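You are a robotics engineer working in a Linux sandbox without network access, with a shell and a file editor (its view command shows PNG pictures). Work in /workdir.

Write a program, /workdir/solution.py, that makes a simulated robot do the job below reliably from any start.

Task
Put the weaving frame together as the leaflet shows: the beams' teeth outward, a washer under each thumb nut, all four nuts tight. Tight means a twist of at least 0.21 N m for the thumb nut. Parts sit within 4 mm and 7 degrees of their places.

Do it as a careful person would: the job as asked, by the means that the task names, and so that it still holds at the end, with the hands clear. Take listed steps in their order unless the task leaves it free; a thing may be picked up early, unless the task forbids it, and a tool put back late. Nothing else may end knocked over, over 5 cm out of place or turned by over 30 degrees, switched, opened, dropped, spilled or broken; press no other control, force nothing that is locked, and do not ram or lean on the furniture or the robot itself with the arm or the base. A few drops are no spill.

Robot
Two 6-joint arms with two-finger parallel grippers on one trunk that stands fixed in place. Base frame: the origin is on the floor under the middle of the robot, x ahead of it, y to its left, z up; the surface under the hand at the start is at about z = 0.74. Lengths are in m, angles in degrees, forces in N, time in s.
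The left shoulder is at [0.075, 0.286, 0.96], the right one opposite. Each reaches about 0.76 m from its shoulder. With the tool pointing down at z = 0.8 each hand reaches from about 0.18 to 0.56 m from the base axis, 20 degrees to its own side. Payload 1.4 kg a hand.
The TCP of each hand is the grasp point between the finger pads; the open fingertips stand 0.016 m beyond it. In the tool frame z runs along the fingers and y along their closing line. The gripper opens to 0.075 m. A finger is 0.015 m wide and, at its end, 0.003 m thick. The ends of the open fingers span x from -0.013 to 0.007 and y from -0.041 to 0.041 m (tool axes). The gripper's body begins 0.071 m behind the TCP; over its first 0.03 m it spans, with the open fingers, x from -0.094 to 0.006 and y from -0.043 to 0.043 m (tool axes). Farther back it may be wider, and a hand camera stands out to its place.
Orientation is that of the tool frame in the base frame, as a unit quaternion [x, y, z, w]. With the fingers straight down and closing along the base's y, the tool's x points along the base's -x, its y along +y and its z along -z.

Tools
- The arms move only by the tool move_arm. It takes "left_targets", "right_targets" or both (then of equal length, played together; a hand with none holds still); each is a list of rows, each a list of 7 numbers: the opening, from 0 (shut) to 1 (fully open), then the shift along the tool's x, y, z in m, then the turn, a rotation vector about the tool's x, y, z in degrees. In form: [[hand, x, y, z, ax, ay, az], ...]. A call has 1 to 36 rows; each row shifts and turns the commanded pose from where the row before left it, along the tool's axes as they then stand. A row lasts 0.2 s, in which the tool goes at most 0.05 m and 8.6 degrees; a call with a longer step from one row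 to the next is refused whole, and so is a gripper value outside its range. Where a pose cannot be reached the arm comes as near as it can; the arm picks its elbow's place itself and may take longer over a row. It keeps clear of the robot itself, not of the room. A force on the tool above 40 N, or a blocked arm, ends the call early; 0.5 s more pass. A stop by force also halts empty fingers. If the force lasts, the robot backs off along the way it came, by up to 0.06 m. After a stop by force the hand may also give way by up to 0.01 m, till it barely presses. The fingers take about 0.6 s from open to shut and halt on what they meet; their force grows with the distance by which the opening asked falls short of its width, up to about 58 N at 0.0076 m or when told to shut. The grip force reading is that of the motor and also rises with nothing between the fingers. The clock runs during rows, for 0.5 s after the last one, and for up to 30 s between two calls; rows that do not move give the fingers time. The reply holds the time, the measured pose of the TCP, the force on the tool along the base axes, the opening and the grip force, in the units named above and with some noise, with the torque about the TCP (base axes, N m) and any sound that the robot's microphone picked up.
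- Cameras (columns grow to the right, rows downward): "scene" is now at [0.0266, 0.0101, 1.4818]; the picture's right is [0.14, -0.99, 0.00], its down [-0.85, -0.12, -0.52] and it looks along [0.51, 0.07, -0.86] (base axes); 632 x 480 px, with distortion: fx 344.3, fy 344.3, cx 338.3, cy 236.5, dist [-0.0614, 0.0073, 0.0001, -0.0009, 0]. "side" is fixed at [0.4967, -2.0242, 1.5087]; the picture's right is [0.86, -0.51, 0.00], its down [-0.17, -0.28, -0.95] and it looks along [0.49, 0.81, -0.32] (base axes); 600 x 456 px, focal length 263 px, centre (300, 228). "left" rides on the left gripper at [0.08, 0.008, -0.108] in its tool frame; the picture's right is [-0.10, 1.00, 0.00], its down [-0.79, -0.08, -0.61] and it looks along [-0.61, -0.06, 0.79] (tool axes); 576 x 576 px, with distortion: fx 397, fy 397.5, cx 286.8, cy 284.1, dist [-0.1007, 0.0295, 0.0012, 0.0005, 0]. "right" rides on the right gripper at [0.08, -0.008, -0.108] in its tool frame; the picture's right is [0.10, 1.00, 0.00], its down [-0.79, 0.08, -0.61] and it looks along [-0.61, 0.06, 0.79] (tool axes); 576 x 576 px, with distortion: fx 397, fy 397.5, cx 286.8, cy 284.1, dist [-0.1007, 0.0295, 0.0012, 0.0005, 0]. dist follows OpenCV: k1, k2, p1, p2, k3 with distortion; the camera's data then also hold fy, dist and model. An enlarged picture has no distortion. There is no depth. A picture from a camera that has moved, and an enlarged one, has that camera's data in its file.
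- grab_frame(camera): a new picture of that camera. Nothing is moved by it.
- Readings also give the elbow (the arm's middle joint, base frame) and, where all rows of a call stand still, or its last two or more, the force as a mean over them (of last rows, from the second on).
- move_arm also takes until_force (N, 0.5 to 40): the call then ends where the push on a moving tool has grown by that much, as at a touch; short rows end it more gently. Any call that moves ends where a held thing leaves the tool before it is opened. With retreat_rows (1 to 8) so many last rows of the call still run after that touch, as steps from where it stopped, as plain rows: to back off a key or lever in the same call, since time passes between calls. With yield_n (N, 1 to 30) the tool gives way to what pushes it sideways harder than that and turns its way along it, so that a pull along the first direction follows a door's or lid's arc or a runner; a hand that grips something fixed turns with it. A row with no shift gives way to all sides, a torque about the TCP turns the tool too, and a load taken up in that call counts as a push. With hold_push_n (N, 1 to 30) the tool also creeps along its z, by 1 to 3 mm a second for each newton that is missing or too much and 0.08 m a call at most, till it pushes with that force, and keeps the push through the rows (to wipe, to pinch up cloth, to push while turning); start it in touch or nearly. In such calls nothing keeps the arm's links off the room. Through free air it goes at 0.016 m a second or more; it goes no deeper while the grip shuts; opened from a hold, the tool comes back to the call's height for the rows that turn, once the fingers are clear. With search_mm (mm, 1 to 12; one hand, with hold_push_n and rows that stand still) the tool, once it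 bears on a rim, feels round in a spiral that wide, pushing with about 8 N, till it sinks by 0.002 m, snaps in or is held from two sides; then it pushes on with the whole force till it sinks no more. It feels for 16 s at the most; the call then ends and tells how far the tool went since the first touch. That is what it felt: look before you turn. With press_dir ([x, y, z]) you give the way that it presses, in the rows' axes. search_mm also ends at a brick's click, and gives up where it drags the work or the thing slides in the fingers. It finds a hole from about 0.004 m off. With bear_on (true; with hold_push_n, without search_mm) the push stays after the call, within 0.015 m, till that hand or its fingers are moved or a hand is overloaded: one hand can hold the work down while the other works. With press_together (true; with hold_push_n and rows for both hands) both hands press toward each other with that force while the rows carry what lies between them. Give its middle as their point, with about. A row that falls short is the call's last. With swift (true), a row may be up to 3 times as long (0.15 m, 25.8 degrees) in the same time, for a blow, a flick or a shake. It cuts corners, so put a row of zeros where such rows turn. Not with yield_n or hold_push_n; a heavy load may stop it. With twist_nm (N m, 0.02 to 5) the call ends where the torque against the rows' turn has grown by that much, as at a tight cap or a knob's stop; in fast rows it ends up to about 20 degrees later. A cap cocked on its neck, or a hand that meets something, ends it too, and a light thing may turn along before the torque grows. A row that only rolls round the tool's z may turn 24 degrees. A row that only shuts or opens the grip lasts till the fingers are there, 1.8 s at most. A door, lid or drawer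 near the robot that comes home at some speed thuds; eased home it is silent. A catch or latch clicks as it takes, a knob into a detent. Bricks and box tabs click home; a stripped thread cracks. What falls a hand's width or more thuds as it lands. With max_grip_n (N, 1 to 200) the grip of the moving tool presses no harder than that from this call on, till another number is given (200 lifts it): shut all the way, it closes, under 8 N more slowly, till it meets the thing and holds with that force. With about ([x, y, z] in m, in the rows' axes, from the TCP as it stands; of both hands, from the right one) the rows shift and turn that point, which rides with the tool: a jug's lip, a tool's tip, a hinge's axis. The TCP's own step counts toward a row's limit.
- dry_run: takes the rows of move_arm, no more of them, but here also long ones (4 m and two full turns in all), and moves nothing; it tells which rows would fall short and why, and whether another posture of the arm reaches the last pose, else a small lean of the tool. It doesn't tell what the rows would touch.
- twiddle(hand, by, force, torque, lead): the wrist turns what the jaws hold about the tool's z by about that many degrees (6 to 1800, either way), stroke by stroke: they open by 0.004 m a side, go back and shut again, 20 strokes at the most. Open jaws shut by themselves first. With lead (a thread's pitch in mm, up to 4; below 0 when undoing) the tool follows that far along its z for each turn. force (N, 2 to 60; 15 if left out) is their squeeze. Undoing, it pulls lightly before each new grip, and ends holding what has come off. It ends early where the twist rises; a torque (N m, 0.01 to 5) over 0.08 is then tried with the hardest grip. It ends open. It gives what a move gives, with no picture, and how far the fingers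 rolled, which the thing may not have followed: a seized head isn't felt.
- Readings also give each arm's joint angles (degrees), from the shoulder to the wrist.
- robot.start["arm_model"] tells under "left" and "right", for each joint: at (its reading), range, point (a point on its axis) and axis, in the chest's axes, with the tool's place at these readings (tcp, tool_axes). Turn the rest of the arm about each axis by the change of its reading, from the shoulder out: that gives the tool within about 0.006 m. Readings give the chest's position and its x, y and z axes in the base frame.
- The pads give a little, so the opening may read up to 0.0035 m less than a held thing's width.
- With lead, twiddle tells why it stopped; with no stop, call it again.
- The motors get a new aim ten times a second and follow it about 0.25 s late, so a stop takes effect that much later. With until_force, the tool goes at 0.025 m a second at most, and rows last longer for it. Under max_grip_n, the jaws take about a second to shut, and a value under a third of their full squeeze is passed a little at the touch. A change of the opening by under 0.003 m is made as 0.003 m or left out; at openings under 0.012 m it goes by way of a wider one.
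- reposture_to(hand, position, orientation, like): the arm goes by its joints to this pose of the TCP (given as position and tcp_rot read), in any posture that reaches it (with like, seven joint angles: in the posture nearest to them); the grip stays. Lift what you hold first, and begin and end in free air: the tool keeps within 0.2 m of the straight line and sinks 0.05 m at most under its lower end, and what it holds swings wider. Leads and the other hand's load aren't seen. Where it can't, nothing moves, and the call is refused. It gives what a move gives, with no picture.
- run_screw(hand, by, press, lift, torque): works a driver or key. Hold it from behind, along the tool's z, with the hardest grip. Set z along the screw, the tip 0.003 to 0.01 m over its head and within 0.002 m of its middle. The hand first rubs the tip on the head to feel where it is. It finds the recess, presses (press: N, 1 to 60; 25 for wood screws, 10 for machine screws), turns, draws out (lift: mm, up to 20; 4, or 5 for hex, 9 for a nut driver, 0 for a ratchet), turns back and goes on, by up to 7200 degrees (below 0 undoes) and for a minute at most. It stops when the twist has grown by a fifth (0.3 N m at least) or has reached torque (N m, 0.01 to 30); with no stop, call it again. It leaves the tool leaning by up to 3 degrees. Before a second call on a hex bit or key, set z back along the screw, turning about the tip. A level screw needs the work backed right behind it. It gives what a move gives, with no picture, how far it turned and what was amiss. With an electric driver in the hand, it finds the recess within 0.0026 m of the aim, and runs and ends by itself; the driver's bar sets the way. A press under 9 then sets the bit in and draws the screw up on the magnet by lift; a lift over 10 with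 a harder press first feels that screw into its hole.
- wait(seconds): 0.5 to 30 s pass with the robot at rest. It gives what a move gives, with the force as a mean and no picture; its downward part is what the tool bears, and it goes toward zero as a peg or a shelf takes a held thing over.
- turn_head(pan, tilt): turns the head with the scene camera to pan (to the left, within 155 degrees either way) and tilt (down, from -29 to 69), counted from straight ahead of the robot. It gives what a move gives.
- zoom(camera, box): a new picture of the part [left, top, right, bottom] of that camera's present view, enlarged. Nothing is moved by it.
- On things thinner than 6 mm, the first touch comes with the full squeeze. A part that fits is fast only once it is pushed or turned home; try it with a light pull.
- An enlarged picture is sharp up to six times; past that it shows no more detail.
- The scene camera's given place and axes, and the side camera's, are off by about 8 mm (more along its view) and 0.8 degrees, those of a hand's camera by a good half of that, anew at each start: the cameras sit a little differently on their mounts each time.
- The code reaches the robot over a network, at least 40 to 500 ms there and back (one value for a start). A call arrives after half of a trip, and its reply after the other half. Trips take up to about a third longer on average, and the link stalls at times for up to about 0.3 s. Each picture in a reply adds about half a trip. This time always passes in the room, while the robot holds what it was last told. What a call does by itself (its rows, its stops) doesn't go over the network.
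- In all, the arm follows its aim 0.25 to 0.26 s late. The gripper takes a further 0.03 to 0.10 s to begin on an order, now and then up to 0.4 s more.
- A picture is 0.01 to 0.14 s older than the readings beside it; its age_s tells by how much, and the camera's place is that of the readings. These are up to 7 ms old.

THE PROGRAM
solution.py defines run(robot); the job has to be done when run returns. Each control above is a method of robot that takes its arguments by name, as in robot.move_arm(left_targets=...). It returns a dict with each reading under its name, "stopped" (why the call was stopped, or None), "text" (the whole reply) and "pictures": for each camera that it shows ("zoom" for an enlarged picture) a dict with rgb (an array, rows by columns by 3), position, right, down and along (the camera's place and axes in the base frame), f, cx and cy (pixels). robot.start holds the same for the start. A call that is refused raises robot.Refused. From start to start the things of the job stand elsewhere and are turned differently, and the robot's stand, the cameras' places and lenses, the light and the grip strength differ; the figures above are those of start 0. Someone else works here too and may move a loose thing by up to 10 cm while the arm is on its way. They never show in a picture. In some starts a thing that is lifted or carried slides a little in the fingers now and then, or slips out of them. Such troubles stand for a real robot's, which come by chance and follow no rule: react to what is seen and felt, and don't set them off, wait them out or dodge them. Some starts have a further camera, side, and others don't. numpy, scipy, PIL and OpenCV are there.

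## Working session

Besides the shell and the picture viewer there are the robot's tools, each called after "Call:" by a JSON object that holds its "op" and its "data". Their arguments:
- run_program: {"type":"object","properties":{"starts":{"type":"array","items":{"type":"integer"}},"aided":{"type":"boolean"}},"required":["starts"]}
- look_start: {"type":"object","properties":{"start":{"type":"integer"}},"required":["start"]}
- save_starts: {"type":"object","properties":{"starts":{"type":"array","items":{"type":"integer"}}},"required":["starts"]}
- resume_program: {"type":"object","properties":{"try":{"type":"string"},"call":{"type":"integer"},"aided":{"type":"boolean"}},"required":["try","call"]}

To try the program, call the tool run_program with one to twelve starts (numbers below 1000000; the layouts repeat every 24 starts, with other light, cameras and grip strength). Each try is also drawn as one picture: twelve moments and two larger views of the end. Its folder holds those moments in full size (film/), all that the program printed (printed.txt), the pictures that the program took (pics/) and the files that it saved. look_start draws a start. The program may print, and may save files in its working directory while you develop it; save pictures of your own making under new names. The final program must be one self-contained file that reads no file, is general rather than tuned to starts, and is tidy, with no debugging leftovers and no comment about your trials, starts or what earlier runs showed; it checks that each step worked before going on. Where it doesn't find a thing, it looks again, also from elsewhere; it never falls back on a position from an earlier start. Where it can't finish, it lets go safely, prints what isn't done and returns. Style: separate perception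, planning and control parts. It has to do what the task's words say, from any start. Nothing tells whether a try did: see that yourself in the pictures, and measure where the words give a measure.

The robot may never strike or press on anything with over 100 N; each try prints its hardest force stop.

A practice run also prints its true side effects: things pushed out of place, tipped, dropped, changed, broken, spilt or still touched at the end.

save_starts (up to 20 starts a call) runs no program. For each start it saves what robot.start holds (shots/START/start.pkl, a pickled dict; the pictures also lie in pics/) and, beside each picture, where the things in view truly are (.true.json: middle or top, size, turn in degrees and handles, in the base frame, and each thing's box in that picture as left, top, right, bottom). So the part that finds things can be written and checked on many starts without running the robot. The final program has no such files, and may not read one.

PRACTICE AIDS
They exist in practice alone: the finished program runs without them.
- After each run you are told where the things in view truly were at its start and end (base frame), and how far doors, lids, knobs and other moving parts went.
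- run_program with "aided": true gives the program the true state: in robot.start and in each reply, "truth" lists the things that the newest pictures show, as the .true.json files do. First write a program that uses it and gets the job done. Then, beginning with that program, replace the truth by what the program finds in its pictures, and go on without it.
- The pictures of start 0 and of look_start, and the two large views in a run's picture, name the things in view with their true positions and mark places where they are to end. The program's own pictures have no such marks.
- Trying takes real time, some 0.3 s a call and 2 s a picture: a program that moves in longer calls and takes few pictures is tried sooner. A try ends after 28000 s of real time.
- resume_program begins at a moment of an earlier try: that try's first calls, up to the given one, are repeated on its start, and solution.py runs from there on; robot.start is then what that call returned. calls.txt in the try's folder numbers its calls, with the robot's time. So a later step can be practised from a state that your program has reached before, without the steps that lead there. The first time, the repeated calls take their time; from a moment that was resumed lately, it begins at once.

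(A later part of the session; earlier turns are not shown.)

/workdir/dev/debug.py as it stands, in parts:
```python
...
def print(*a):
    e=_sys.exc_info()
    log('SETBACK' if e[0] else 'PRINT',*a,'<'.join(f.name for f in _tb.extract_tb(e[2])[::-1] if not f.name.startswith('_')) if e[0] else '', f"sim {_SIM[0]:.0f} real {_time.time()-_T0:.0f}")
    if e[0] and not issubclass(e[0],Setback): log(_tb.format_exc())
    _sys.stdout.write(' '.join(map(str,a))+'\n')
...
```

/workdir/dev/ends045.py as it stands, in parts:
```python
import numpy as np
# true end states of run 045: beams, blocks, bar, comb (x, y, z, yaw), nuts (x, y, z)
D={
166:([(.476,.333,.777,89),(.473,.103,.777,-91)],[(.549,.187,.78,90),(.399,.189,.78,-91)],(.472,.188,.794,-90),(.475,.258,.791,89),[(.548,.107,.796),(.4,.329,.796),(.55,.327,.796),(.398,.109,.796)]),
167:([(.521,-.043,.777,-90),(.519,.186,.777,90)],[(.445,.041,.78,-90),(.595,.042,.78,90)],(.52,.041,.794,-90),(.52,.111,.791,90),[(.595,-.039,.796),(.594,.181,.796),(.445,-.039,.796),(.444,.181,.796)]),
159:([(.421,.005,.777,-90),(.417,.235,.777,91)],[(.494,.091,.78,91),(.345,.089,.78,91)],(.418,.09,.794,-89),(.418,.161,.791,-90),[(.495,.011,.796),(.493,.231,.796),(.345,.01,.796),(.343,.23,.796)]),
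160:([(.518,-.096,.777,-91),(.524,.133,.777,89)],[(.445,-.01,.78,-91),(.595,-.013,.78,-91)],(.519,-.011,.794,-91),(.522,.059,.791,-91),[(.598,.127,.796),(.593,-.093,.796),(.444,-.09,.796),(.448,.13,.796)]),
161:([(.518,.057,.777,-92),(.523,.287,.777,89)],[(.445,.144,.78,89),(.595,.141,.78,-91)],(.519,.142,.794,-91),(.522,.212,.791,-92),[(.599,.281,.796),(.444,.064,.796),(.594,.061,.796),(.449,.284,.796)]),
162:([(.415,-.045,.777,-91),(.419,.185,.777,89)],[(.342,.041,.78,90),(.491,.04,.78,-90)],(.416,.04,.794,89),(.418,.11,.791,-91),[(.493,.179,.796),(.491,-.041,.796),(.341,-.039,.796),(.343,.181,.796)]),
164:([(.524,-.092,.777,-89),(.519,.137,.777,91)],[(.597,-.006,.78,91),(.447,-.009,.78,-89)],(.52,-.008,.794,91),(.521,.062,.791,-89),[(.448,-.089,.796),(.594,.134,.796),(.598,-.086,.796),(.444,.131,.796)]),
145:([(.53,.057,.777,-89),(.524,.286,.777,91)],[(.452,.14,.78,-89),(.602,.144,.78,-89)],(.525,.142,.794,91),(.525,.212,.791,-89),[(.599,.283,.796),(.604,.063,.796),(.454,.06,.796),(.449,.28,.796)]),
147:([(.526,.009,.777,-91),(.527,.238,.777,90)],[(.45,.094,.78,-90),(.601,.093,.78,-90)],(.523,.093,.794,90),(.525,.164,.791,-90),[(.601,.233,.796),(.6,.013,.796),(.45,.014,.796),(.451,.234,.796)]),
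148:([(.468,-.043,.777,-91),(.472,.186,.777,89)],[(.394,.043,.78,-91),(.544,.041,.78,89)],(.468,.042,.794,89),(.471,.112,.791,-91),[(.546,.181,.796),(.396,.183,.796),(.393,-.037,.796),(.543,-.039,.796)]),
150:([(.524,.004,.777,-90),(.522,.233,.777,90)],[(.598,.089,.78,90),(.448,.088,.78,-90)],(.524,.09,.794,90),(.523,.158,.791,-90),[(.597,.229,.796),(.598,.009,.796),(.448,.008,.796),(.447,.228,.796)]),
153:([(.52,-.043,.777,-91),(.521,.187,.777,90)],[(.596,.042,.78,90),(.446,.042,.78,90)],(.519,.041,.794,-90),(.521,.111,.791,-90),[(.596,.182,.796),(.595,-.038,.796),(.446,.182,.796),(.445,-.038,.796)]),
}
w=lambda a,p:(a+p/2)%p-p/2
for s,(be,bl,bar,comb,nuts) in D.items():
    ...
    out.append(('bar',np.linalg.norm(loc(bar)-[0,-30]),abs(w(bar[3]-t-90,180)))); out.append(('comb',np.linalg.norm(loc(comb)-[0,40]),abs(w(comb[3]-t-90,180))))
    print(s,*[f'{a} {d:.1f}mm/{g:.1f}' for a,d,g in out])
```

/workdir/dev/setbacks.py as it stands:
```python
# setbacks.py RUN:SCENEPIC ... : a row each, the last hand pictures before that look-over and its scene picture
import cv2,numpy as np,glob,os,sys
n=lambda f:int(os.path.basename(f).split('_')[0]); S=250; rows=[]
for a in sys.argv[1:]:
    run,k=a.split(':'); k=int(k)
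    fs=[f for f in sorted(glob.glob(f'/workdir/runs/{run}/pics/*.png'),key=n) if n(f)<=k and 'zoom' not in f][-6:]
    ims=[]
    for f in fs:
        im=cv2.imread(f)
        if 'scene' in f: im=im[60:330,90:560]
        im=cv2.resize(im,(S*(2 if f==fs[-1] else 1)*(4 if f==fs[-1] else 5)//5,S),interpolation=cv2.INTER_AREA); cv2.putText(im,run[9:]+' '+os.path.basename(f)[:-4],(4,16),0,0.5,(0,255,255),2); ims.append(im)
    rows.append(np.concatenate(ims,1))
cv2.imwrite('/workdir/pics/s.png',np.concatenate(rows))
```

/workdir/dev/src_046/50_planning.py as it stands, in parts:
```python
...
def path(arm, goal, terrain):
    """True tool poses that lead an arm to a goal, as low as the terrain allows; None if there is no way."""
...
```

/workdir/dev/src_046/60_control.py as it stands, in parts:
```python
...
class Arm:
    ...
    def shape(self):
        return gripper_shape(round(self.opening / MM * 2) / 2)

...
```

Call:
{"op": "run_program", "data": {"starts": [184,177,168,170,173,175,176,178,179,181,187,189]}}

```text
start 184: the program ran to its end; ended at 1470 s after 755 calls; force stops 0; side effects: none; picture: runs/047_start184/film.png
truly, at the start (base frame, m): toothed warp beam middle [0.51, 0.22, 0.767], turned -90.0 degrees; heddle block middle [0.514, -0.449, 0.755], turned 91.0 degrees; toothed warp beam middle [0.51, 0.29, 0.767], turned -90.0 degrees; heddle block middle [0.569, -0.241, 0.763], turned 78.0 degrees; grooved heddle bar middle [0.495, 0.425, 0.76], turned -97.0 degrees; weaving comb middle [0.62, -0.34, 0.789], turned -90.0 degrees; thick washer middle [0.545, -0.18, 0.759], turned -90.0 degrees; thick washer middle [0.547, -0.231, 0.76], turned -93.0 degrees; thick washer middle [0.545, -0.29, 0.759], turned -90.0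 degrees; thick washer middle [0.545, -0.345, 0.759], turned -90.0 degrees; thumb nut middle [0.377, -0.21, 0.756], turned 11.0 degrees; thumb nut middle [0.41, -0.397, 0.756], turned -167.0 degrees; thumb nut middle [0.377, -0.345, 0.756], turned 166.0 degrees; thumb nut middle [0.403, -0.266, 0.756], turned -137.0 degrees; frame base middle [0.52, 0.02, 0.776], turned -90.0 degrees; weaving frame board middle [0.51, 0.02, 0.754], turned -90.0 degrees
truly, at the end (base frame, m): toothed warp beam middle [0.52, -0.097, 0.777], turned -91.0 degrees; heddle block middle [0.445, -0.012, 0.78], turned -91.0 degrees; toothed warp beam middle [0.521, 0.132, 0.777], turned 89.0 degrees; heddle block middle [0.595, -0.013, 0.78], turned -90.0 degrees; grooved heddle bar middle [0.519, -0.013, 0.794], turned -91.0 degrees; weaving comb middle [0.521, 0.057, 0.791], turned -91.0 degrees; thick washer middle [0.444, -0.091, 0.787], turned -46.0 degrees; thick washer middle [0.597, 0.126, 0.787], turned 95.0 degrees; thick washer middle [0.595, -0.093, 0.787], turned -2.0 degrees; thumb nut middle [0.597, 0.126, 0.796], turned 70.0 degrees; thumb nut middle [0.444, -0.092, 0.796], turned -127.0 degrees; thumb nut middle [0.594, -0.094, 0.796], turned -100.0 degrees; thumb nut middle [0.447, 0.128, 0.796], turned 175.0 degrees
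Looking again: the right hand did not get there (stopped in row 26 (right hand): the held thing left the tool; the commanded pose is now the measured one).
The weaving frame is put together.

start 177: the program ran to its end; ended at 1671 s after 784 calls; force stops 0; side effects: none; picture: runs/047_start177/film.png
truly, at the start (base frame, m): toothed warp beam middle [0.51, 0.27, 0.767], turned -90.0 degrees; heddle block middle [0.494, -0.088, 0.772], turned 7.0 degrees; toothed warp beam middle [0.51, 0.34, 0.767], turned -90.0 degrees; heddle block middle [0.417, -0.254, 0.772], turned 9.0 degrees; grooved heddle bar middle [0.458, 0.48, 0.76], turned 2.0 degrees; weaving comb middle [0.62, -0.29, 0.789], turned -90.0 degrees; thick washer middle [0.545, -0.13, 0.759], turned -90.0 degrees; thick washer middle [0.545, -0.185, 0.759], turned -90.0 degrees; thick washer middle [0.545, -0.24, 0.759], turned -90.0 degrees; thick washer middle [0.545, -0.295, 0.759], turned -90.0 degrees; thumb nut middle [0.461, -0.146, 0.756], turned 79.0 degrees; thumb nut middle [0.513, -0.343, 0.756], turned -29.0 degrees; thumb nut middle [0.401, -0.194, 0.756], turned 34.0 degrees; thumb nut middle [0.382, -0.337, 0.756], turned -156.0 degrees; frame base middle [0.52, 0.07, 0.776], turned -90.0 degrees; weaving frame board middle [0.51, 0.07, 0.754], turned -90.0 degrees
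truly, at the end (base frame, m): toothed warp beam middle [0.525, -0.056, 0.777], turned -97.0 degrees; heddle block middle [0.609, 0.019, 0.78], turned 83.0 degrees; toothed warp beam middle [0.55, 0.172, 0.777], turned 83.0 degrees; heddle block middle [0.459, 0.036, 0.78], turned 84.0 degrees; grooved heddle bar middle [0.534, 0.028, 0.794], turned -96.0 degrees; weaving comb middle [0.542, 0.098, 0.791], turned -97.0 degrees; thick washer middle [0.599, -0.06, 0.787], turned -135.0 degrees; thumb nut middle [0.624, 0.159, 0.796], turned 96.0 degrees; thumb nut middle [0.475, 0.176, 0.796], turned -85.0 degrees; thumb nut middle [0.599, -0.06, 0.796], turned 21.0 degrees; thumb nut middle [0.45, -0.043, 0.796], turned -141.0 degrees
Looking again: the washer is not in the fingers as it was.
The weaving frame is put together.

start 168: the program ran to its end; ended at 1446 s after 704 calls; force stops 0; side effects: none; picture: runs/047_start168/film.png
truly, at the start (base frame, m): toothed warp beam middle [0.51, 0.27, 0.767], turned -90.0 degrees; heddle block middle [0.571, -0.125, 0.768], turned 12.0 degrees; toothed warp beam middle [0.51, 0.34, 0.767], turned -90.0 degrees; heddle block middle [0.408, -0.283, 0.772], turned -116.0 degrees; grooved heddle bar middle [0.574, 0.486, 0.76], turned 134.0 degrees; weaving comb middle [0.62, -0.29, 0.789], turned -90.0 degrees; thick washer middle [0.544, -0.13, 0.759], turned -89.0 degrees; thick washer middle [0.545, -0.185, 0.759], turned -90.0 degrees; thick washer middle [0.545, -0.24, 0.759], turned -90.0 degrees; thick washer middle [0.545, -0.295, 0.759], turned -90.0 degrees; thumb nut middle [0.382, -0.163, 0.756], turned -147.0 degrees; thumb nut middle [0.368, -0.107, 0.756], turned -162.0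 degrees; thumb nut middle [0.495, -0.203, 0.756], turned -163.0 degrees; thumb nut middle [0.38, -0.226, 0.756], turned -12.0 degrees; frame base middle [0.52, 0.07, 0.776], turned -90.0 degrees; weaving frame board middle [0.51, 0.07, 0.754], turned -90.0 degrees
truly, at the end (base frame, m): toothed warp beam middle [0.52, -0.044, 0.777], turned -90.0 degrees; heddle block middle [0.444, 0.041, 0.78], turned 90.0 degrees; toothed warp beam middle [0.52, 0.185, 0.777], turned 90.0 degrees; heddle block middle [0.594, 0.04, 0.78], turned -91.0 degrees; grooved heddle bar middle [0.518, 0.04, 0.794], turned 90.0 degrees; weaving comb middle [0.52, 0.111, 0.791], turned -91.0 degrees; thick washer middle [0.445, -0.038, 0.787], turned 120.0 degrees; thick washer middle [0.595, 0.181, 0.787], turned -18.0 degrees; thick washer middle [0.594, -0.04, 0.787], turned 10.0 degrees; thumb nut middle [0.594, -0.04, 0.796], turned -110.0 degrees; thumb nut middle [0.596, 0.18, 0.796], turned -178.0 degrees; thumb nut middle [0.446, 0.181, 0.796], turned -104.0 degrees; thumb nut middle [0.444, -0.039, 0.796], turned 27.0 degrees
The weaving frame is put together.

start 170: the program ran to its end; ended at 1103 s after 621 calls; force stops 0; side effects: none; picture: runs/047_start170/film.png
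truly, at the start (base frame, m): toothed warp beam middle [0.41, 0.22, 0.767], turned -90.0 degrees; heddle block middle [0.509, -0.391, 0.772], turned -5.0 degrees; toothed warp beam middle [0.41, 0.29, 0.767], turned -90.0 degrees; heddle block middle [0.428, -0.384, 0.772], turned -87.0 degrees; grooved heddle bar middle [0.384, 0.42, 0.76], turned -95.0 degrees; weaving comb middle [0.52, -0.34, 0.789], turned -90.0 degrees; thick washer middle [0.445, -0.18, 0.759], turned -90.0 degrees; thick washer middle [0.445, -0.235, 0.759], turned -90.0 degrees; thick washer middle [0.445, -0.29, 0.759], turned -90.0 degrees; thick washer middle [0.445, -0.345, 0.759], turned -90.0 degrees; thumb nut middle [0.375, -0.189, 0.756], turned -169.0 degrees; thumb nut middle [0.406, -0.142, 0.756], turned 0.0 degrees; thumb nut middle [0.284, -0.29, 0.756], turned -98.0 degrees; thumb nut middle [0.303, -0.368, 0.756], turned 2.0 degrees; frame base middle [0.42, 0.02, 0.776], turned -90.0 degrees; weaving frame board middle [0.41, 0.02, 0.754], turned -90.0 degrees
truly, at the end (base frame, m): toothed warp beam middle [0.413, -0.096, 0.777], turned -91.0 degrees; heddle block middle [0.34, -0.009, 0.78], turned 89.0 degrees; toothed warp beam middle [0.418, 0.134, 0.777], turned 89.0 degrees; heddle block middle [0.49, -0.012, 0.78], turned 89.0 degrees; grooved heddle bar middle [0.414, -0.01, 0.794], turned -91.0 degrees; weaving comb middle [0.417, 0.059, 0.791], turned -92.0 degrees; thick washer middle [0.338, -0.089, 0.787], turned -62.0 degrees; thumb nut middle [0.494, 0.128, 0.796], turned -167.0 degrees; thumb nut middle [0.344, 0.131, 0.796], turned -138.0 degrees; thumb nut middle [0.339, -0.089, 0.796], turned 99.0 degrees; thumb nut middle [0.489, -0.092,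 0.796], turned -64.0 degrees
Looking again: the comb is not in the fingers as it was.
The weaving frame is put together.

start 173: the program ran to its end; ended at 1576 s after 787 calls; force stops 0; side effects: none; picture: runs/047_start173/film.png
truly, at the start (base frame, m): toothed warp beam middle [0.46, 0.37, 0.767], turned -90.0 degrees; heddle block middle [0.564, 0.009, 0.772], turned 174.0 degrees; toothed warp beam middle [0.46, 0.44, 0.767], turned -90.0 degrees; heddle block middle [0.392, -0.208, 0.772], turned 7.0 degrees; grooved heddle bar middle [0.391, 0.583, 0.76], turned -34.0 degrees; weaving comb middle [0.57, -0.19, 0.789], turned -90.0 degrees; thick washer middle [0.495, -0.03, 0.759], turned -90.0 degrees; thick washer middle [0.495, -0.085, 0.759], turned -90.0 degrees; thick washer middle [0.495, -0.14, 0.759], turned -90.0 degrees; thick washer middle [0.495, -0.195, 0.759], turned -90.0 degrees; thumb nut middle [0.333, 0.009, 0.756], turned 157.0 degrees; thumb nut middle [0.367, -0.05, 0.756], turned -13.0 degrees; thumb nut middle [0.448, -0.149, 0.756], turned -169.0 degrees; thumb nut middle [0.346, -0.119, 0.756], turned -160.0 degrees; frame base middle [0.47, 0.17, 0.776], turned -90.0 degrees; weaving frame board middle [0.46, 0.17, 0.754], turned -90.0 degrees
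truly, at the end (base frame, m): toothed warp beam middle [0.474, 0.284, 0.777], turned 88.0 degrees; heddle block middle [0.544, 0.137, 0.78], turned 88.0 degrees; toothed warp beam middle [0.467, 0.055, 0.777], turned -92.0 degrees; heddle block middle [0.394, 0.142, 0.78], turned 88.0 degrees; grooved heddle bar middle [0.467, 0.14, 0.794], turned -92.0 degrees; weaving comb middle [0.471, 0.209, 0.791], turned 88.0 degrees; thick washer middle [0.392, 0.062, 0.787], turned -31.0 degrees; thick washer middle [0.399, 0.281, 0.787], turned -128.0 degrees; thumb nut middle [0.548, 0.277, 0.796], turned 136.0 degrees; thumb nut middle [0.542, 0.057, 0.796], turned -75.0 degrees; thumb nut middle [0.392, 0.061, 0.796], turned -170.0 degrees; thumb nut middle [0.399, 0.281, 0.796], turned 51.0 degrees
The weaving frame is put together.

start 175: the program ran to its end; ended at 1273 s after 709 calls; force stops 0; side effects: none; picture: runs/047_start175/film.png
truly, at the start (base frame, m): toothed warp beam middle [0.51, 0.32, 0.767], turned -90.0 degrees; heddle block middle [0.639, -0.025, 0.759], turned -33.0 degrees; toothed warp beam middle [0.51, 0.39, 0.767], turned -90.0 degrees; heddle block middle [0.683, -0.284, 0.753], turned 70.0 degrees; grooved heddle bar middle [0.465, 0.507, 0.76], turned 59.0 degrees; weaving comb middle [0.62, -0.24, 0.789], turned -90.0 degrees; thick washer middle [0.545, -0.08, 0.759], turned -90.0 degrees; thick washer middle [0.545, -0.135, 0.759], turned -90.0 degrees; thick washer middle [0.545, -0.19, 0.759], turned -90.0 degrees; thick washer middle [0.545, -0.245, 0.759], turned -90.0 degrees; thumb nut middle [0.523, -0.295, 0.756], turned 25.0 degrees; thumb nut middle [0.395, -0.096, 0.756], turned -38.0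 degrees; thumb nut middle [0.372, -0.203, 0.756], turned 115.0 degrees; thumb nut middle [0.401, -0.266, 0.756], turned 79.0 degrees; weaving frame board middle [0.51, 0.12, 0.754], turned -90.0 degrees; frame base middle [0.52, 0.12, 0.776], turned -90.0 degrees
truly, at the end (base frame, m): toothed warp beam middle [0.519, 0.005, 0.777], turned -90.0 degrees; heddle block middle [0.595, 0.089, 0.78], turned -90.0 degrees; toothed warp beam middle [0.52, 0.234, 0.777], turned 90.0 degrees; heddle block middle [0.444, 0.09, 0.78], turned 90.0 degrees; grooved heddle bar middle [0.519, 0.089, 0.794], turned 90.0 degrees; weaving comb middle [0.52, 0.159, 0.791], turned -90.0 degrees; thick washer middle [0.596, 0.228, 0.787], turned -83.0 degrees; thick washer middle [0.593, 0.009, 0.787], turned 2.0 degrees; thumb nut middle [0.445, 0.23, 0.796], turned 4.0 degrees; thumb nut middle [0.595, 0.229, 0.796], turned -64.0 degrees; thumb nut middle [0.594, 0.009, 0.796], turned -171.0 degrees; thumb nut middle [0.444, 0.01, 0.796], turned 102.0 degrees
The weaving frame is put together.

start 176: the program ran to its end; ended at 1452 s after 753 calls; force stops 0; side effects: none; picture: runs/047_start176/film.png
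truly, at the start (base frame, m): toothed warp beam middle [0.41, 0.37, 0.767], turned -90.0 degrees; heddle block middle [0.279, -0.014, 0.772], turned 53.0 degrees; toothed warp beam middle [0.41, 0.44, 0.767], turned -90.0 degrees; heddle block middle [0.467, -0.123, 0.767], turned -9.0 degrees; grooved heddle bar middle [0.401, 0.55, 0.76], turned 93.0 degrees; weaving comb middle [0.52, -0.19, 0.789], turned -90.0 degrees; thick washer middle [0.445, -0.03, 0.759], turned -90.0 degrees; thick washer middle [0.445, -0.085, 0.759], turned -90.0 degrees; thick washer middle [0.444, -0.143, 0.759], turned -85.0 degrees; thick washer middle [0.445, -0.195, 0.759], turned -90.0 degrees; thumb nut middle [0.268, -0.095, 0.756], turned 78.0 degrees; thumb nut middle [0.329, -0.259, 0.751], turned -6.0 degrees; thumb nut middle [0.402, -0.174, 0.756], turned 91.0 degrees; thumb nut middle [0.285, -0.162, 0.756], turned 26.0 degrees; frame base middle [0.42, 0.17, 0.776], turned -90.0 degrees; weaving frame board middle [0.41, 0.17, 0.754], turned -90.0 degrees
truly, at the end (base frame, m): toothed warp beam middle [0.421, 0.057, 0.777], turned -89.0 degrees; heddle block middle [0.494, 0.143, 0.78], turned 91.0 degrees; toothed warp beam middle [0.417, 0.287, 0.777], turned 91.0 degrees; heddle block middle [0.344, 0.14, 0.78], turned -89.0 degrees; grooved heddle bar middle [0.417, 0.142, 0.794], turned 91.0 degrees; weaving comb middle [0.418, 0.211, 0.791], turned -89.0 degrees; thick washer middle [0.342, 0.28, 0.787], turned -25.0 degrees; thick washer middle [0.346, 0.061, 0.787], turned -14.0 degrees; thumb nut middle [0.492, 0.283, 0.796], turned 73.0 degrees; thumb nut middle [0.342, 0.28, 0.796], turned 134.0 degrees; thumb nut middle [0.346, 0.06, 0.796],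 turned -78.0 degrees; thumb nut middle [0.496, 0.063, 0.796], turned -164.0 degrees
The weaving frame is put together.

start 178: the program ran to its end; ended at 1317 s after 728 calls; force stops 0; side effects: none; picture: runs/047_start178/film.png
truly, at the start (base frame, m): toothed warp beam middle [0.51, 0.22, 0.767], turned -90.0 degrees; heddle block middle [0.503, -0.395, 0.772], turned -62.0 degrees; toothed warp beam middle [0.51, 0.29, 0.767], turned -90.0 degrees; heddle block middle [0.58, -0.256, 0.772], turned -85.0 degrees; grooved heddle bar middle [0.587, 0.417, 0.76], turned 74.0 degrees; weaving comb middle [0.62, -0.34, 0.789], turned -90.0 degrees; thick washer middle [0.545, -0.18, 0.759], turned -90.0 degrees; thick washer middle [0.545, -0.235, 0.759], turned -90.0 degrees; thick washer middle [0.545, -0.29, 0.759], turned -90.0 degrees; thick washer middle [0.545, -0.345, 0.759], turned -90.0 degrees; thumb nut middle [0.56, -0.393, 0.756], turned -177.0 degrees; thumb nut middle [0.427, -0.165, 0.756], turned 10.0 degrees; thumb nut middle [0.424, -0.38, 0.756], turned 155.0 degrees; thumb nut middle [0.381, -0.242, 0.756], turned -70.0 degrees; frame base middle [0.52, 0.02, 0.776], turned -90.0 degrees; weaving frame board middle [0.51, 0.02, 0.754], turned -90.0 degrees
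truly, at the end (base frame, m): toothed warp beam middle [0.523, -0.098, 0.777], turned -91.0 degrees; heddle block middle [0.449, -0.012, 0.78], turned 90.0 degrees; toothed warp beam middle [0.526, 0.132, 0.777], turned 89.0 degrees; heddle block middle [0.599, -0.013, 0.78], turned -90.0 degrees; grooved heddle bar middle [0.525, -0.012, 0.794], turned 90.0 degrees; weaving comb middle [0.525, 0.058, 0.791], turned -91.0 degrees; thick washer middle [0.6, 0.126, 0.787], turned -138.0 degrees; thick washer middle [0.598, -0.094, 0.787], turned 14.0 degrees; thumb nut middle [0.451, 0.128, 0.796], turned -153.0 degrees; thumb nut middle [0.598, -0.094, 0.796], turned 48.0 degrees; thumb nut middle [0.448, -0.092, 0.796], turned 87.0 degrees; thumb nut middle [0.601, 0.126, 0.796], turned -20.0 degrees
Looking again: the beam cannot be set down as it is held.
The weaving frame is put together.

start 179: the program ran to its end; ended at 1172 s after 631 calls; force stops 0; side effects: none; picture: runs/047_start179/film.png
truly, at the start (base frame, m): toothed warp beam middle [0.46, 0.22, 0.767], turned -90.0 degrees; heddle block middle [0.57, -0.18, 0.776], turned -90.0 degrees; toothed warp beam middle [0.46, 0.29, 0.767], turned -90.0 degrees; heddle block middle [0.433, -0.284, 0.772], turned 15.0 degrees; grooved heddle bar middle [0.479, 0.4, 0.76], turned -64.0 degrees; weaving comb middle [0.57, -0.34, 0.789], turned -90.0 degrees; thick washer middle [0.495, -0.18, 0.759], turned -90.0 degrees; thick washer middle [0.495, -0.235, 0.759], turned -90.0 degrees; thick washer middle [0.495, -0.29, 0.759], turned -90.0 degrees; thick washer middle [0.495, -0.345, 0.759], turned -90.0 degrees; thumb nut middle [0.316, -0.217, 0.756], turned -46.0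 degrees; thumb nut middle [0.423, -0.203, 0.756], turned 42.0 degrees; thumb nut middle [0.348, -0.317, 0.756], turned -98.0 degrees; thumb nut middle [0.448, -0.348, 0.756], turned -121.0 degrees; frame base middle [0.47, 0.02, 0.776], turned -90.0 degrees; weaving frame board middle [0.46, 0.02, 0.754], turned -90.0 degrees
truly, at the end (base frame, m): toothed warp beam middle [0.466, -0.094, 0.777], turned -90.0 degrees; heddle block middle [0.392, -0.009, 0.78], turned -90.0 degrees; toothed warp beam middle [0.469, 0.136, 0.777], turned 90.0 degrees; heddle block middle [0.542, -0.01, 0.78], turned 90.0 degrees; grooved heddle bar middle [0.467, -0.009, 0.794], turned -90.0 degrees; weaving comb middle [0.468, 0.061, 0.791], turned -91.0 degrees; thick washer middle [0.541, -0.091, 0.787], turned 24.0 degrees; thick washer middle [0.392, -0.089, 0.787], turned 28.0 degrees; thick washer middle [0.544, 0.13, 0.787], turned -32.0 degrees; thumb nut middle [0.543, 0.13, 0.796], turned 38.0 degrees; thumb nut middle [0.541, -0.09, 0.796], turned -31.0 degrees; thumb nut middle [0.391, -0.089, 0.796], turned -130.0 degrees; thumb nut middle [0.393, 0.131, 0.796], turned -102.0 degrees
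The weaving frame is put together.

start 181: the program ran to its end; ended at 1201 s after 694 calls; force stops 0; side effects: none; picture: runs/047_start181/film.png
truly, at the start (base frame, m): toothed warp beam middle [0.46, 0.22, 0.767], turned -90.0 degrees; heddle block middle [0.57, -0.18, 0.776], turned -90.0 degrees; toothed warp beam middle [0.46, 0.29, 0.767], turned -90.0 degrees; heddle block middle [0.57, -0.25, 0.776], turned -90.0 degrees; grooved heddle bar middle [0.51, 0.416, 0.76], turned -55.0 degrees; weaving comb middle [0.57, -0.34, 0.789], turned -90.0 degrees; thick washer middle [0.495, -0.18, 0.759], turned -90.0 degrees; thick washer middle [0.495, -0.235, 0.759], turned -90.0 degrees; thick washer middle [0.495, -0.29, 0.759], turned -90.0 degrees; thick washer middle [0.495, -0.345, 0.759], turned -90.0 degrees; thumb nut middle [0.351, -0.192, 0.756], turned -153.0 degrees; thumb nut middle [0.328, -0.399, 0.756], turned -46.0 degrees; thumb nut middle [0.436, -0.312, 0.756], turned -125.0 degrees; thumb nut middle [0.36, -0.253, 0.756], turned 85.0 degrees; frame base middle [0.47, 0.02, 0.776], turned -90.0 degrees; weaving frame board middle [0.46, 0.02, 0.754], turned -90.0 degrees
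truly, at the end (base frame, m): toothed warp beam middle [0.463, -0.095, 0.777], turned -91.0 degrees; heddle block middle [0.539, -0.012, 0.78], turned -91.0 degrees; toothed warp beam middle [0.467, 0.135, 0.777], turned 89.0 degrees; heddle block middle [0.389, -0.009, 0.78], turned -90.0 degrees; grooved heddle bar middle [0.464, -0.011, 0.794], turned -91.0 degrees; weaving comb middle [0.466, 0.06, 0.791], turned -91.0 degrees; thick washer middle [0.538, -0.092, 0.787], turned -1.0 degrees; thick washer middle [0.388, -0.09, 0.787], turned 131.0 degrees; thick washer middle [0.541, 0.128, 0.787], turned 104.0 degrees; thumb nut middle [0.541, 0.129, 0.796], turned -104.0 degrees; thumb nut middle [0.388, -0.09, 0.796], turned -45.0 degrees; thumb nut middle [0.538, -0.091, 0.796], turned -166.0 degrees; thumb nut middle [0.391, 0.13, 0.796], turned -160.0 degrees
The weaving frame is put together.

start 187: the program ran to its end; ended at 1497 s after 782 calls; force stops 0; side effects: none; picture: runs/047_start187/film.png
truly, at the start (base frame, m): toothed warp beam middle [0.46, 0.42, 0.767], turned -90.0 degrees; heddle block middle [0.371, -0.209, 0.763], turned -145.0 degrees; toothed warp beam middle [0.46, 0.49, 0.767], turned -90.0 degrees; heddle block middle [0.448, -0.141, 0.772], turned 71.0 degrees; grooved heddle bar middle [0.418, 0.63, 0.76], turned -168.0 degrees; weaving comb middle [0.57, -0.14, 0.789], turned -90.0 degrees; thick washer middle [0.495, 0.02, 0.759], turned -90.0 degrees; thick washer middle [0.495, -0.035, 0.759], turned -90.0 degrees; thick washer middle [0.495, -0.09, 0.759], turned -90.0 degrees; thick washer middle [0.495, -0.145, 0.759], turned -90.0 degrees; thumb nut middle [0.317, -0.176, 0.756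], turned -143.0 degrees; thumb nut middle [0.318, -0.042, 0.756], turned 176.0 degrees; thumb nut middle [0.386, -0.11, 0.756], turned -33.0 degrees; thumb nut middle [0.456, -0.041, 0.756], turned 87.0 degrees; frame base middle [0.47, 0.22, 0.776], turned -90.0 degrees; weaving frame board middle [0.46, 0.22, 0.754], turned -90.0 degrees
truly, at the end (base frame, m): toothed warp beam middle [0.472, 0.109, 0.777], turned -90.0 degrees; heddle block middle [0.546, 0.194, 0.78], turned -90.0 degrees; toothed warp beam middle [0.471, 0.339, 0.777], turned 90.0 degrees; heddle block middle [0.395, 0.193, 0.78], turned 90.0 degrees; grooved heddle bar middle [0.469, 0.194, 0.794], turned 90.0 degrees; weaving comb middle [0.471, 0.263, 0.791], turned 90.0 degrees; thick washer middle [0.396, 0.333, 0.787], turned -98.0 degrees; thumb nut middle [0.396, 0.114, 0.796], turned -26.0 degrees; thumb nut middle [0.546, 0.334, 0.796], turned 19.0 degrees; thumb nut middle [0.546, 0.114, 0.796], turned 17.0 degrees; thumb nut middle [0.396, 0.334, 0.796], turned -86.0 degrees
Looking again: the left hand did not get there (stopped in row 8 (left hand): the held thing left the tool; the commanded pose is now the measured one).
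Looking again: a comb is not where it was.
Looking again: a comb is not where it was.
The weaving frame is put together.

start 189: the program ran to its end; ended at 1245 s after 687 calls; force stops 0; side effects: none; picture: runs/047_start189/film.png
truly, at the start (base frame, m): toothed warp beam middle [0.46, 0.27, 0.767], turned -90.0 degrees; heddle block middle [0.57, -0.13, 0.776], turned -90.0 degrees; toothed warp beam middle [0.46, 0.34, 0.767], turned -90.0 degrees; heddle block middle [0.324, -0.28, 0.772], turned -44.0 degrees; grooved heddle bar middle [0.527, 0.466, 0.76], turned -119.0 degrees; weaving comb middle [0.57, -0.29, 0.789], turned -90.0 degrees; thick washer middle [0.495, -0.13, 0.759], turned -90.0 degrees; thick washer middle [0.495, -0.185, 0.759], turned -90.0 degrees; thick washer middle [0.495, -0.24, 0.759], turned -90.0 degrees; thick washer middle [0.495, -0.295, 0.759], turned -90.0 degrees; thumb nut middle [0.356, -0.159, 0.756], turned 122.0 degrees; thumb nut middle [0.407, -0.101, 0.756], turned 117.0 degrees; thumb nut middle [0.43, -0.326, 0.756], turned -168.0 degrees; thumb nut middle [0.607, -0.198, 0.756], turned -61.0 degrees; frame base middle [0.47, 0.07, 0.776], turned -90.0 degrees; weaving frame board middle [0.46, 0.07, 0.754], turned -90.0 degrees
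truly, at the end (base frame, m): toothed warp beam middle [0.468, -0.043, 0.777], turned -90.0 degrees; heddle block middle [0.392, 0.042, 0.78], turned -90.0 degrees; toothed warp beam middle [0.466, 0.187, 0.777], turned 90.0 degrees; heddle block middle [0.542, 0.043, 0.78], turned -90.0 degrees; grooved heddle bar middle [0.468, 0.042, 0.794], turned -90.0 degrees; weaving comb middle [0.467, 0.112, 0.791], turned -89.0 degrees; thick washer middle [0.541, 0.183, 0.787], turned -96.0 degrees; thick washer middle [0.392, -0.038, 0.787], turned -152.0 degrees; thick washer middle [0.543, -0.038, 0.787], turned 1.0 degrees; thumb nut middle [0.542, -0.038, 0.796], turned 25.0 degrees; thumb nut middle [0.541, 0.182, 0.796], turned 105.0 degrees; thumb nut middle [0.392, -0.038, 0.796], turned -82.0 degrees; thumb nut middle [0.391, 0.182, 0.796], turned -18.0 degrees
The weaving frame is put together.
```

```bash
cd /workdir; md5sum solution.py dev/solution_clean_046.py runs/047_start177/solution.py; python3 - <<'E'
s=open('dev/ends045.py').read(); tail=s[s.index('w=lambda'):]
open('dev/ends047.py','w').write('''import numpy as np
D={
184:([(.52,-.097,.777,-91),(.521,.132,.777,89)],[(.445,-.012,.78,-91),(.595,-.013,.78,-90)],(.519,-.013,.794,-91),(.521,.057,.791,-91),[(.597,.126),(.444,-.092),(.594,-.094),(.447,.128)]),
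177:([(.525,-.056,.777,-97),(.55,.172,.777,83)],[(.609,.019,.78,83),(.459,.036,.78,84)],(.534,.028,.794,-96),(.542,.098,.791,-97),[(.624,.159),(.475,.176),(.599,-.06),(.45,-.043)]),
168:([(.52,-.044,.777,-90),(.52,.185,.777,90)],[(.444,.041,.78,90),(.594,.04,.78,-91)],(.518,.04,.794,90),(.52,.111,.791,-91),[(.594,-.04),(.596,.18),(.446,.181),(.444,-.039)]),
170:([(.413,-.096,.777,-91),(.418,.134,.777,89)],[(.34,-.009,.78,89),(.49,-.012,.78,89)],(.414,-.01,.794,-91),(.417,.059,.791,-92),[(.494,.128),(.344,.131),(.339,-.089),(.489,-.092)]),
173:([(.474,.284,.777,88),(.467,.055,.777,-92)],[(.544,.137,.78,88),(.394,.142,.78,88)],(.467,.14,.794,-92),(.471,.209,.791,88),[(.548,.277),(.542,.057),(.392,.061),(.399,.281)]),
175:([(.519,.005,.777,-90),(.52,.234,.777,90)],[(.595,.089,.78,-90),(.444,.09,.78,90)],(.519,.089,.794,90),(.52,.159,.791,-90),[(.445,.23),(.595,.229),(.594,.009),(.444,.01)]),
176:([(.421,.057,.777,-89),(.417,.287,.777,91)],[(.494,.143,.78,91),(.344,.14,.78,-89)],(.417,.142,.794,91),(.418,.211,.791,-89),[(.492,.283),(.342,.28),(.346,.06),(.496,.063)]),
178:([(.523,-.098,.777,-91),(.526,.132,.777,89)],[(.449,-.012,.78,90),(.599,-.013,.78,-90)],(.525,-.012,.794,90),(.525,.058,.791,-91),[(.451,.128),(.598,-.094),(.448,-.092),(.601,.126)]),
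179:([(.466,-.094,.777,-90),(.469,.136,.777,90)],[(.392,-.009,.78,-90),(.542,-.01,.78,90)],(.467,-.009,.794,-90),(.468,.061,.791,-91),[(.543,.13),(.541,-.09),(.391,-.089),(.393,.131)]),
181:([(.463,-.095,.777,-91),(.467,.135,.777,89)],[(.539,-.012,.78,-91),(.389,-.009,.78,-90)],(.464,-.011,.794,-91),(.466,.06,.791,-91),[(.541,.129),(.388,-.09),(.538,-.091),(.391,.13)]),
187:([(.472,.109,.777,-90),(.471,.339,.777,90)],[(.546,.194,.78,-90),(.395,.193,.78,90)],(.469,.194,.794,90),(.471,.263,.791,90),[(.396,.114),(.546,.334),(.546,.114),(.396,.334)]),
189:([(.468,-.043,.777,-90),(.466,.187,.777,90)],[(.392,.042,.78,-90),(.542,.043,.78,-90)],(.468,.042,.794,-90),(.467,.112,.791,-89),[(.542,-.038),(.541,.182),(.392,-.038),(.391,.182)]),
}
'''+tail.replace("print(s,","print(s,f'frame {c.round(3)} {t:.1f}',"))
E
python3 dev/ends047.py; for s in 184 177 170 178 187; do echo $s $(ls runs/047_start$s/pics | grep 'scene.png' | sort -n); done
```

```text
f0e70e6f8ce8051f60846c8d9f23d9a6  solution.py
f0e70e6f8ce8051f60846c8d9f23d9a6  dev/solution_clean_046.py
f0e70e6f8ce8051f60846c8d9f23d9a6  runs/047_start177/solution.py
184 frame [0.52  0.017] -0.8 beam 1.4mm/0.2 beam 1.1mm/0.2 block 0.1mm/0.2 block 1.0mm/0.8 bar 1.1mm/0.2 comb 0.0mm/0.2
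177 frame [0.537 0.058] -6.5 beam 1.1mm/0.5 beam 0.3mm/0.5 block 1.1mm/0.5 block 0.7mm/0.5 bar 0.4mm/0.5 comb 0.5mm/0.5
168 frame [0.52 0.07] -0.5 beam 1.1mm/0.5 beam 1.1mm/0.5 block 0.8mm/0.5 block 0.8mm/0.5 bar 1.8mm/0.5 comb 0.6mm/0.5
170 frame [0.416 0.02 ] -1.3 beam 1.1mm/0.3 beam 1.1mm/0.3 block 0.9mm/0.3 block 0.8mm/0.3 bar 1.9mm/0.3 comb 0.6mm/0.7
173 frame [0.47  0.169] -1.6 beam 0.5mm/0.4 beam 1.0mm/0.4 block 0.4mm/0.4 block 0.9mm/0.4 bar 2.6mm/0.4 comb 0.4mm/0.4
175 frame [0.52 0.12] -0.3 beam 0.5mm/0.3 beam 0.5mm/0.3 block 0.7mm/0.3 block 0.4mm/0.3 bar 0.6mm/0.3 comb 0.6mm/0.3
176 frame [0.419 0.172] 1.1 beam 0.5mm/0.1 beam 0.5mm/0.1 block 0.6mm/0.1 block 0.6mm/0.1 bar 2.6mm/0.1 comb 0.6mm/0.1
178 frame [0.524 0.017] -0.8 beam 0.1mm/0.2 beam 0.1mm/0.2 block 0.1mm/0.8 block 1.0mm/0.8 bar 1.3mm/0.8 comb 1.0mm/0.2
179 frame [0.467 0.021] -0.5 beam 0.5mm/0.5 beam 1.2mm/0.5 block 0.3mm/0.5 block 0.3mm/0.5 bar 0.6mm/0.5 comb 0.8mm/0.5
181 frame [0.464 0.02 ] -0.7 beam 0.5mm/0.3 beam 1.3mm/0.3 block 0.7mm/0.3 block 0.7mm/0.7 bar 0.5mm/0.3 comb 1.2mm/0.3
187 frame [0.471 0.224] 0.0 beam 1.0mm/0.0 beam 0.0mm/0.0 block 0.0mm/0.0 block 1.4mm/0.0 bar 2.0mm/0.0 comb 1.0mm/0.0
189 frame [0.466 0.072] 0.2 beam 1.1mm/0.2 beam 0.1mm/0.2 block 0.5mm/0.2 block 0.9mm/0.2 bar 1.4mm/0.2 comb 0.6mm/0.8
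184 000_scene.png 007_scene.png 009_scene.png 302_scene.png 806_scene.png
177 000_scene.png 007_scene.png 009_scene.png 229_scene.png 837_scene.png
170 000_scene.png 007_scene.png 009_scene.png 623_scene.png 660_scene.png
178 000_scene.png 009_scene.png 011_scene.png 107_scene.png 774_scene.png
187 000_scene.png 005_scene.png 007_scene.png 336_scene.png 750_scene.png 767_scene.png 827_scene.png
```

View /workdir/runs/047_start177/film.png

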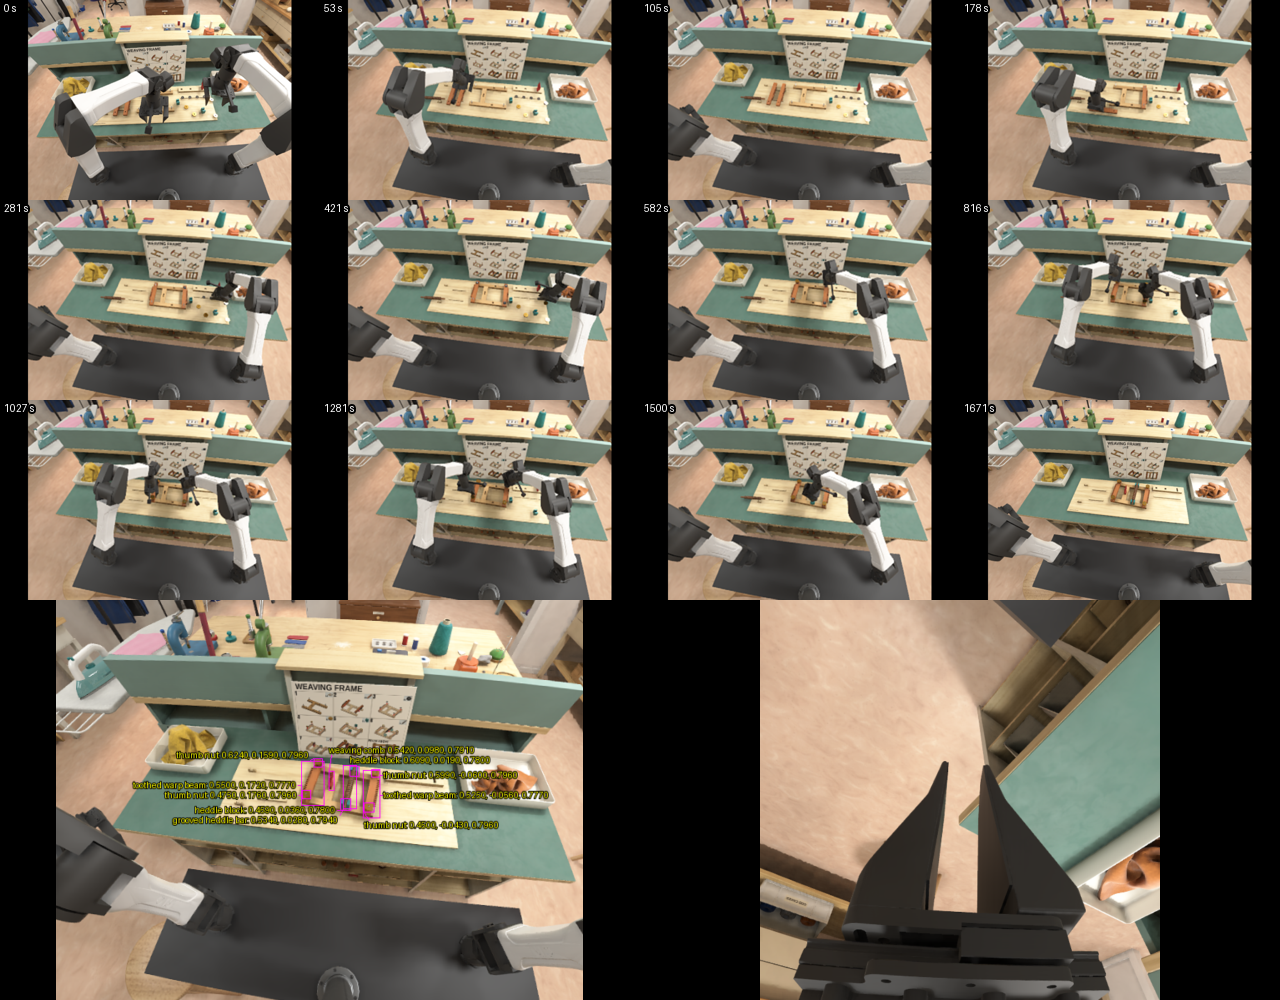

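```bash
cd /workdir; python3 dev/setbacks.py 047_start184:302 047_start177:229 047_start170:623 047_start178:107 047_start187:336 047_start187:750 047_start187:767; python3 - <<'E'
import cv2,glob,numpy as np,os
fs=sorted(glob.glob('/workdir/runs/047_start177/film/*.png')); ims=[]
for f in fs:
    im=cv2.imread(f); h,w=im.shape[:2]; c=cv2.resize(im[int(h*.30):int(h*.66),int(w*.36):int(w*.72)],(400,304),interpolation=cv2.INTER_CUBIC); cv2.putText(c,os.path.basename(f)[3:-4],(4,18),0,0.6,(0,255,255),2); ims.append(c)
cv2.imwrite('/workdir/pics/f177.png',np.concatenate([np.concatenate(ims[i:i+4],1) for i in range(0,12,4)]))
E
```

```text
(no output)
```

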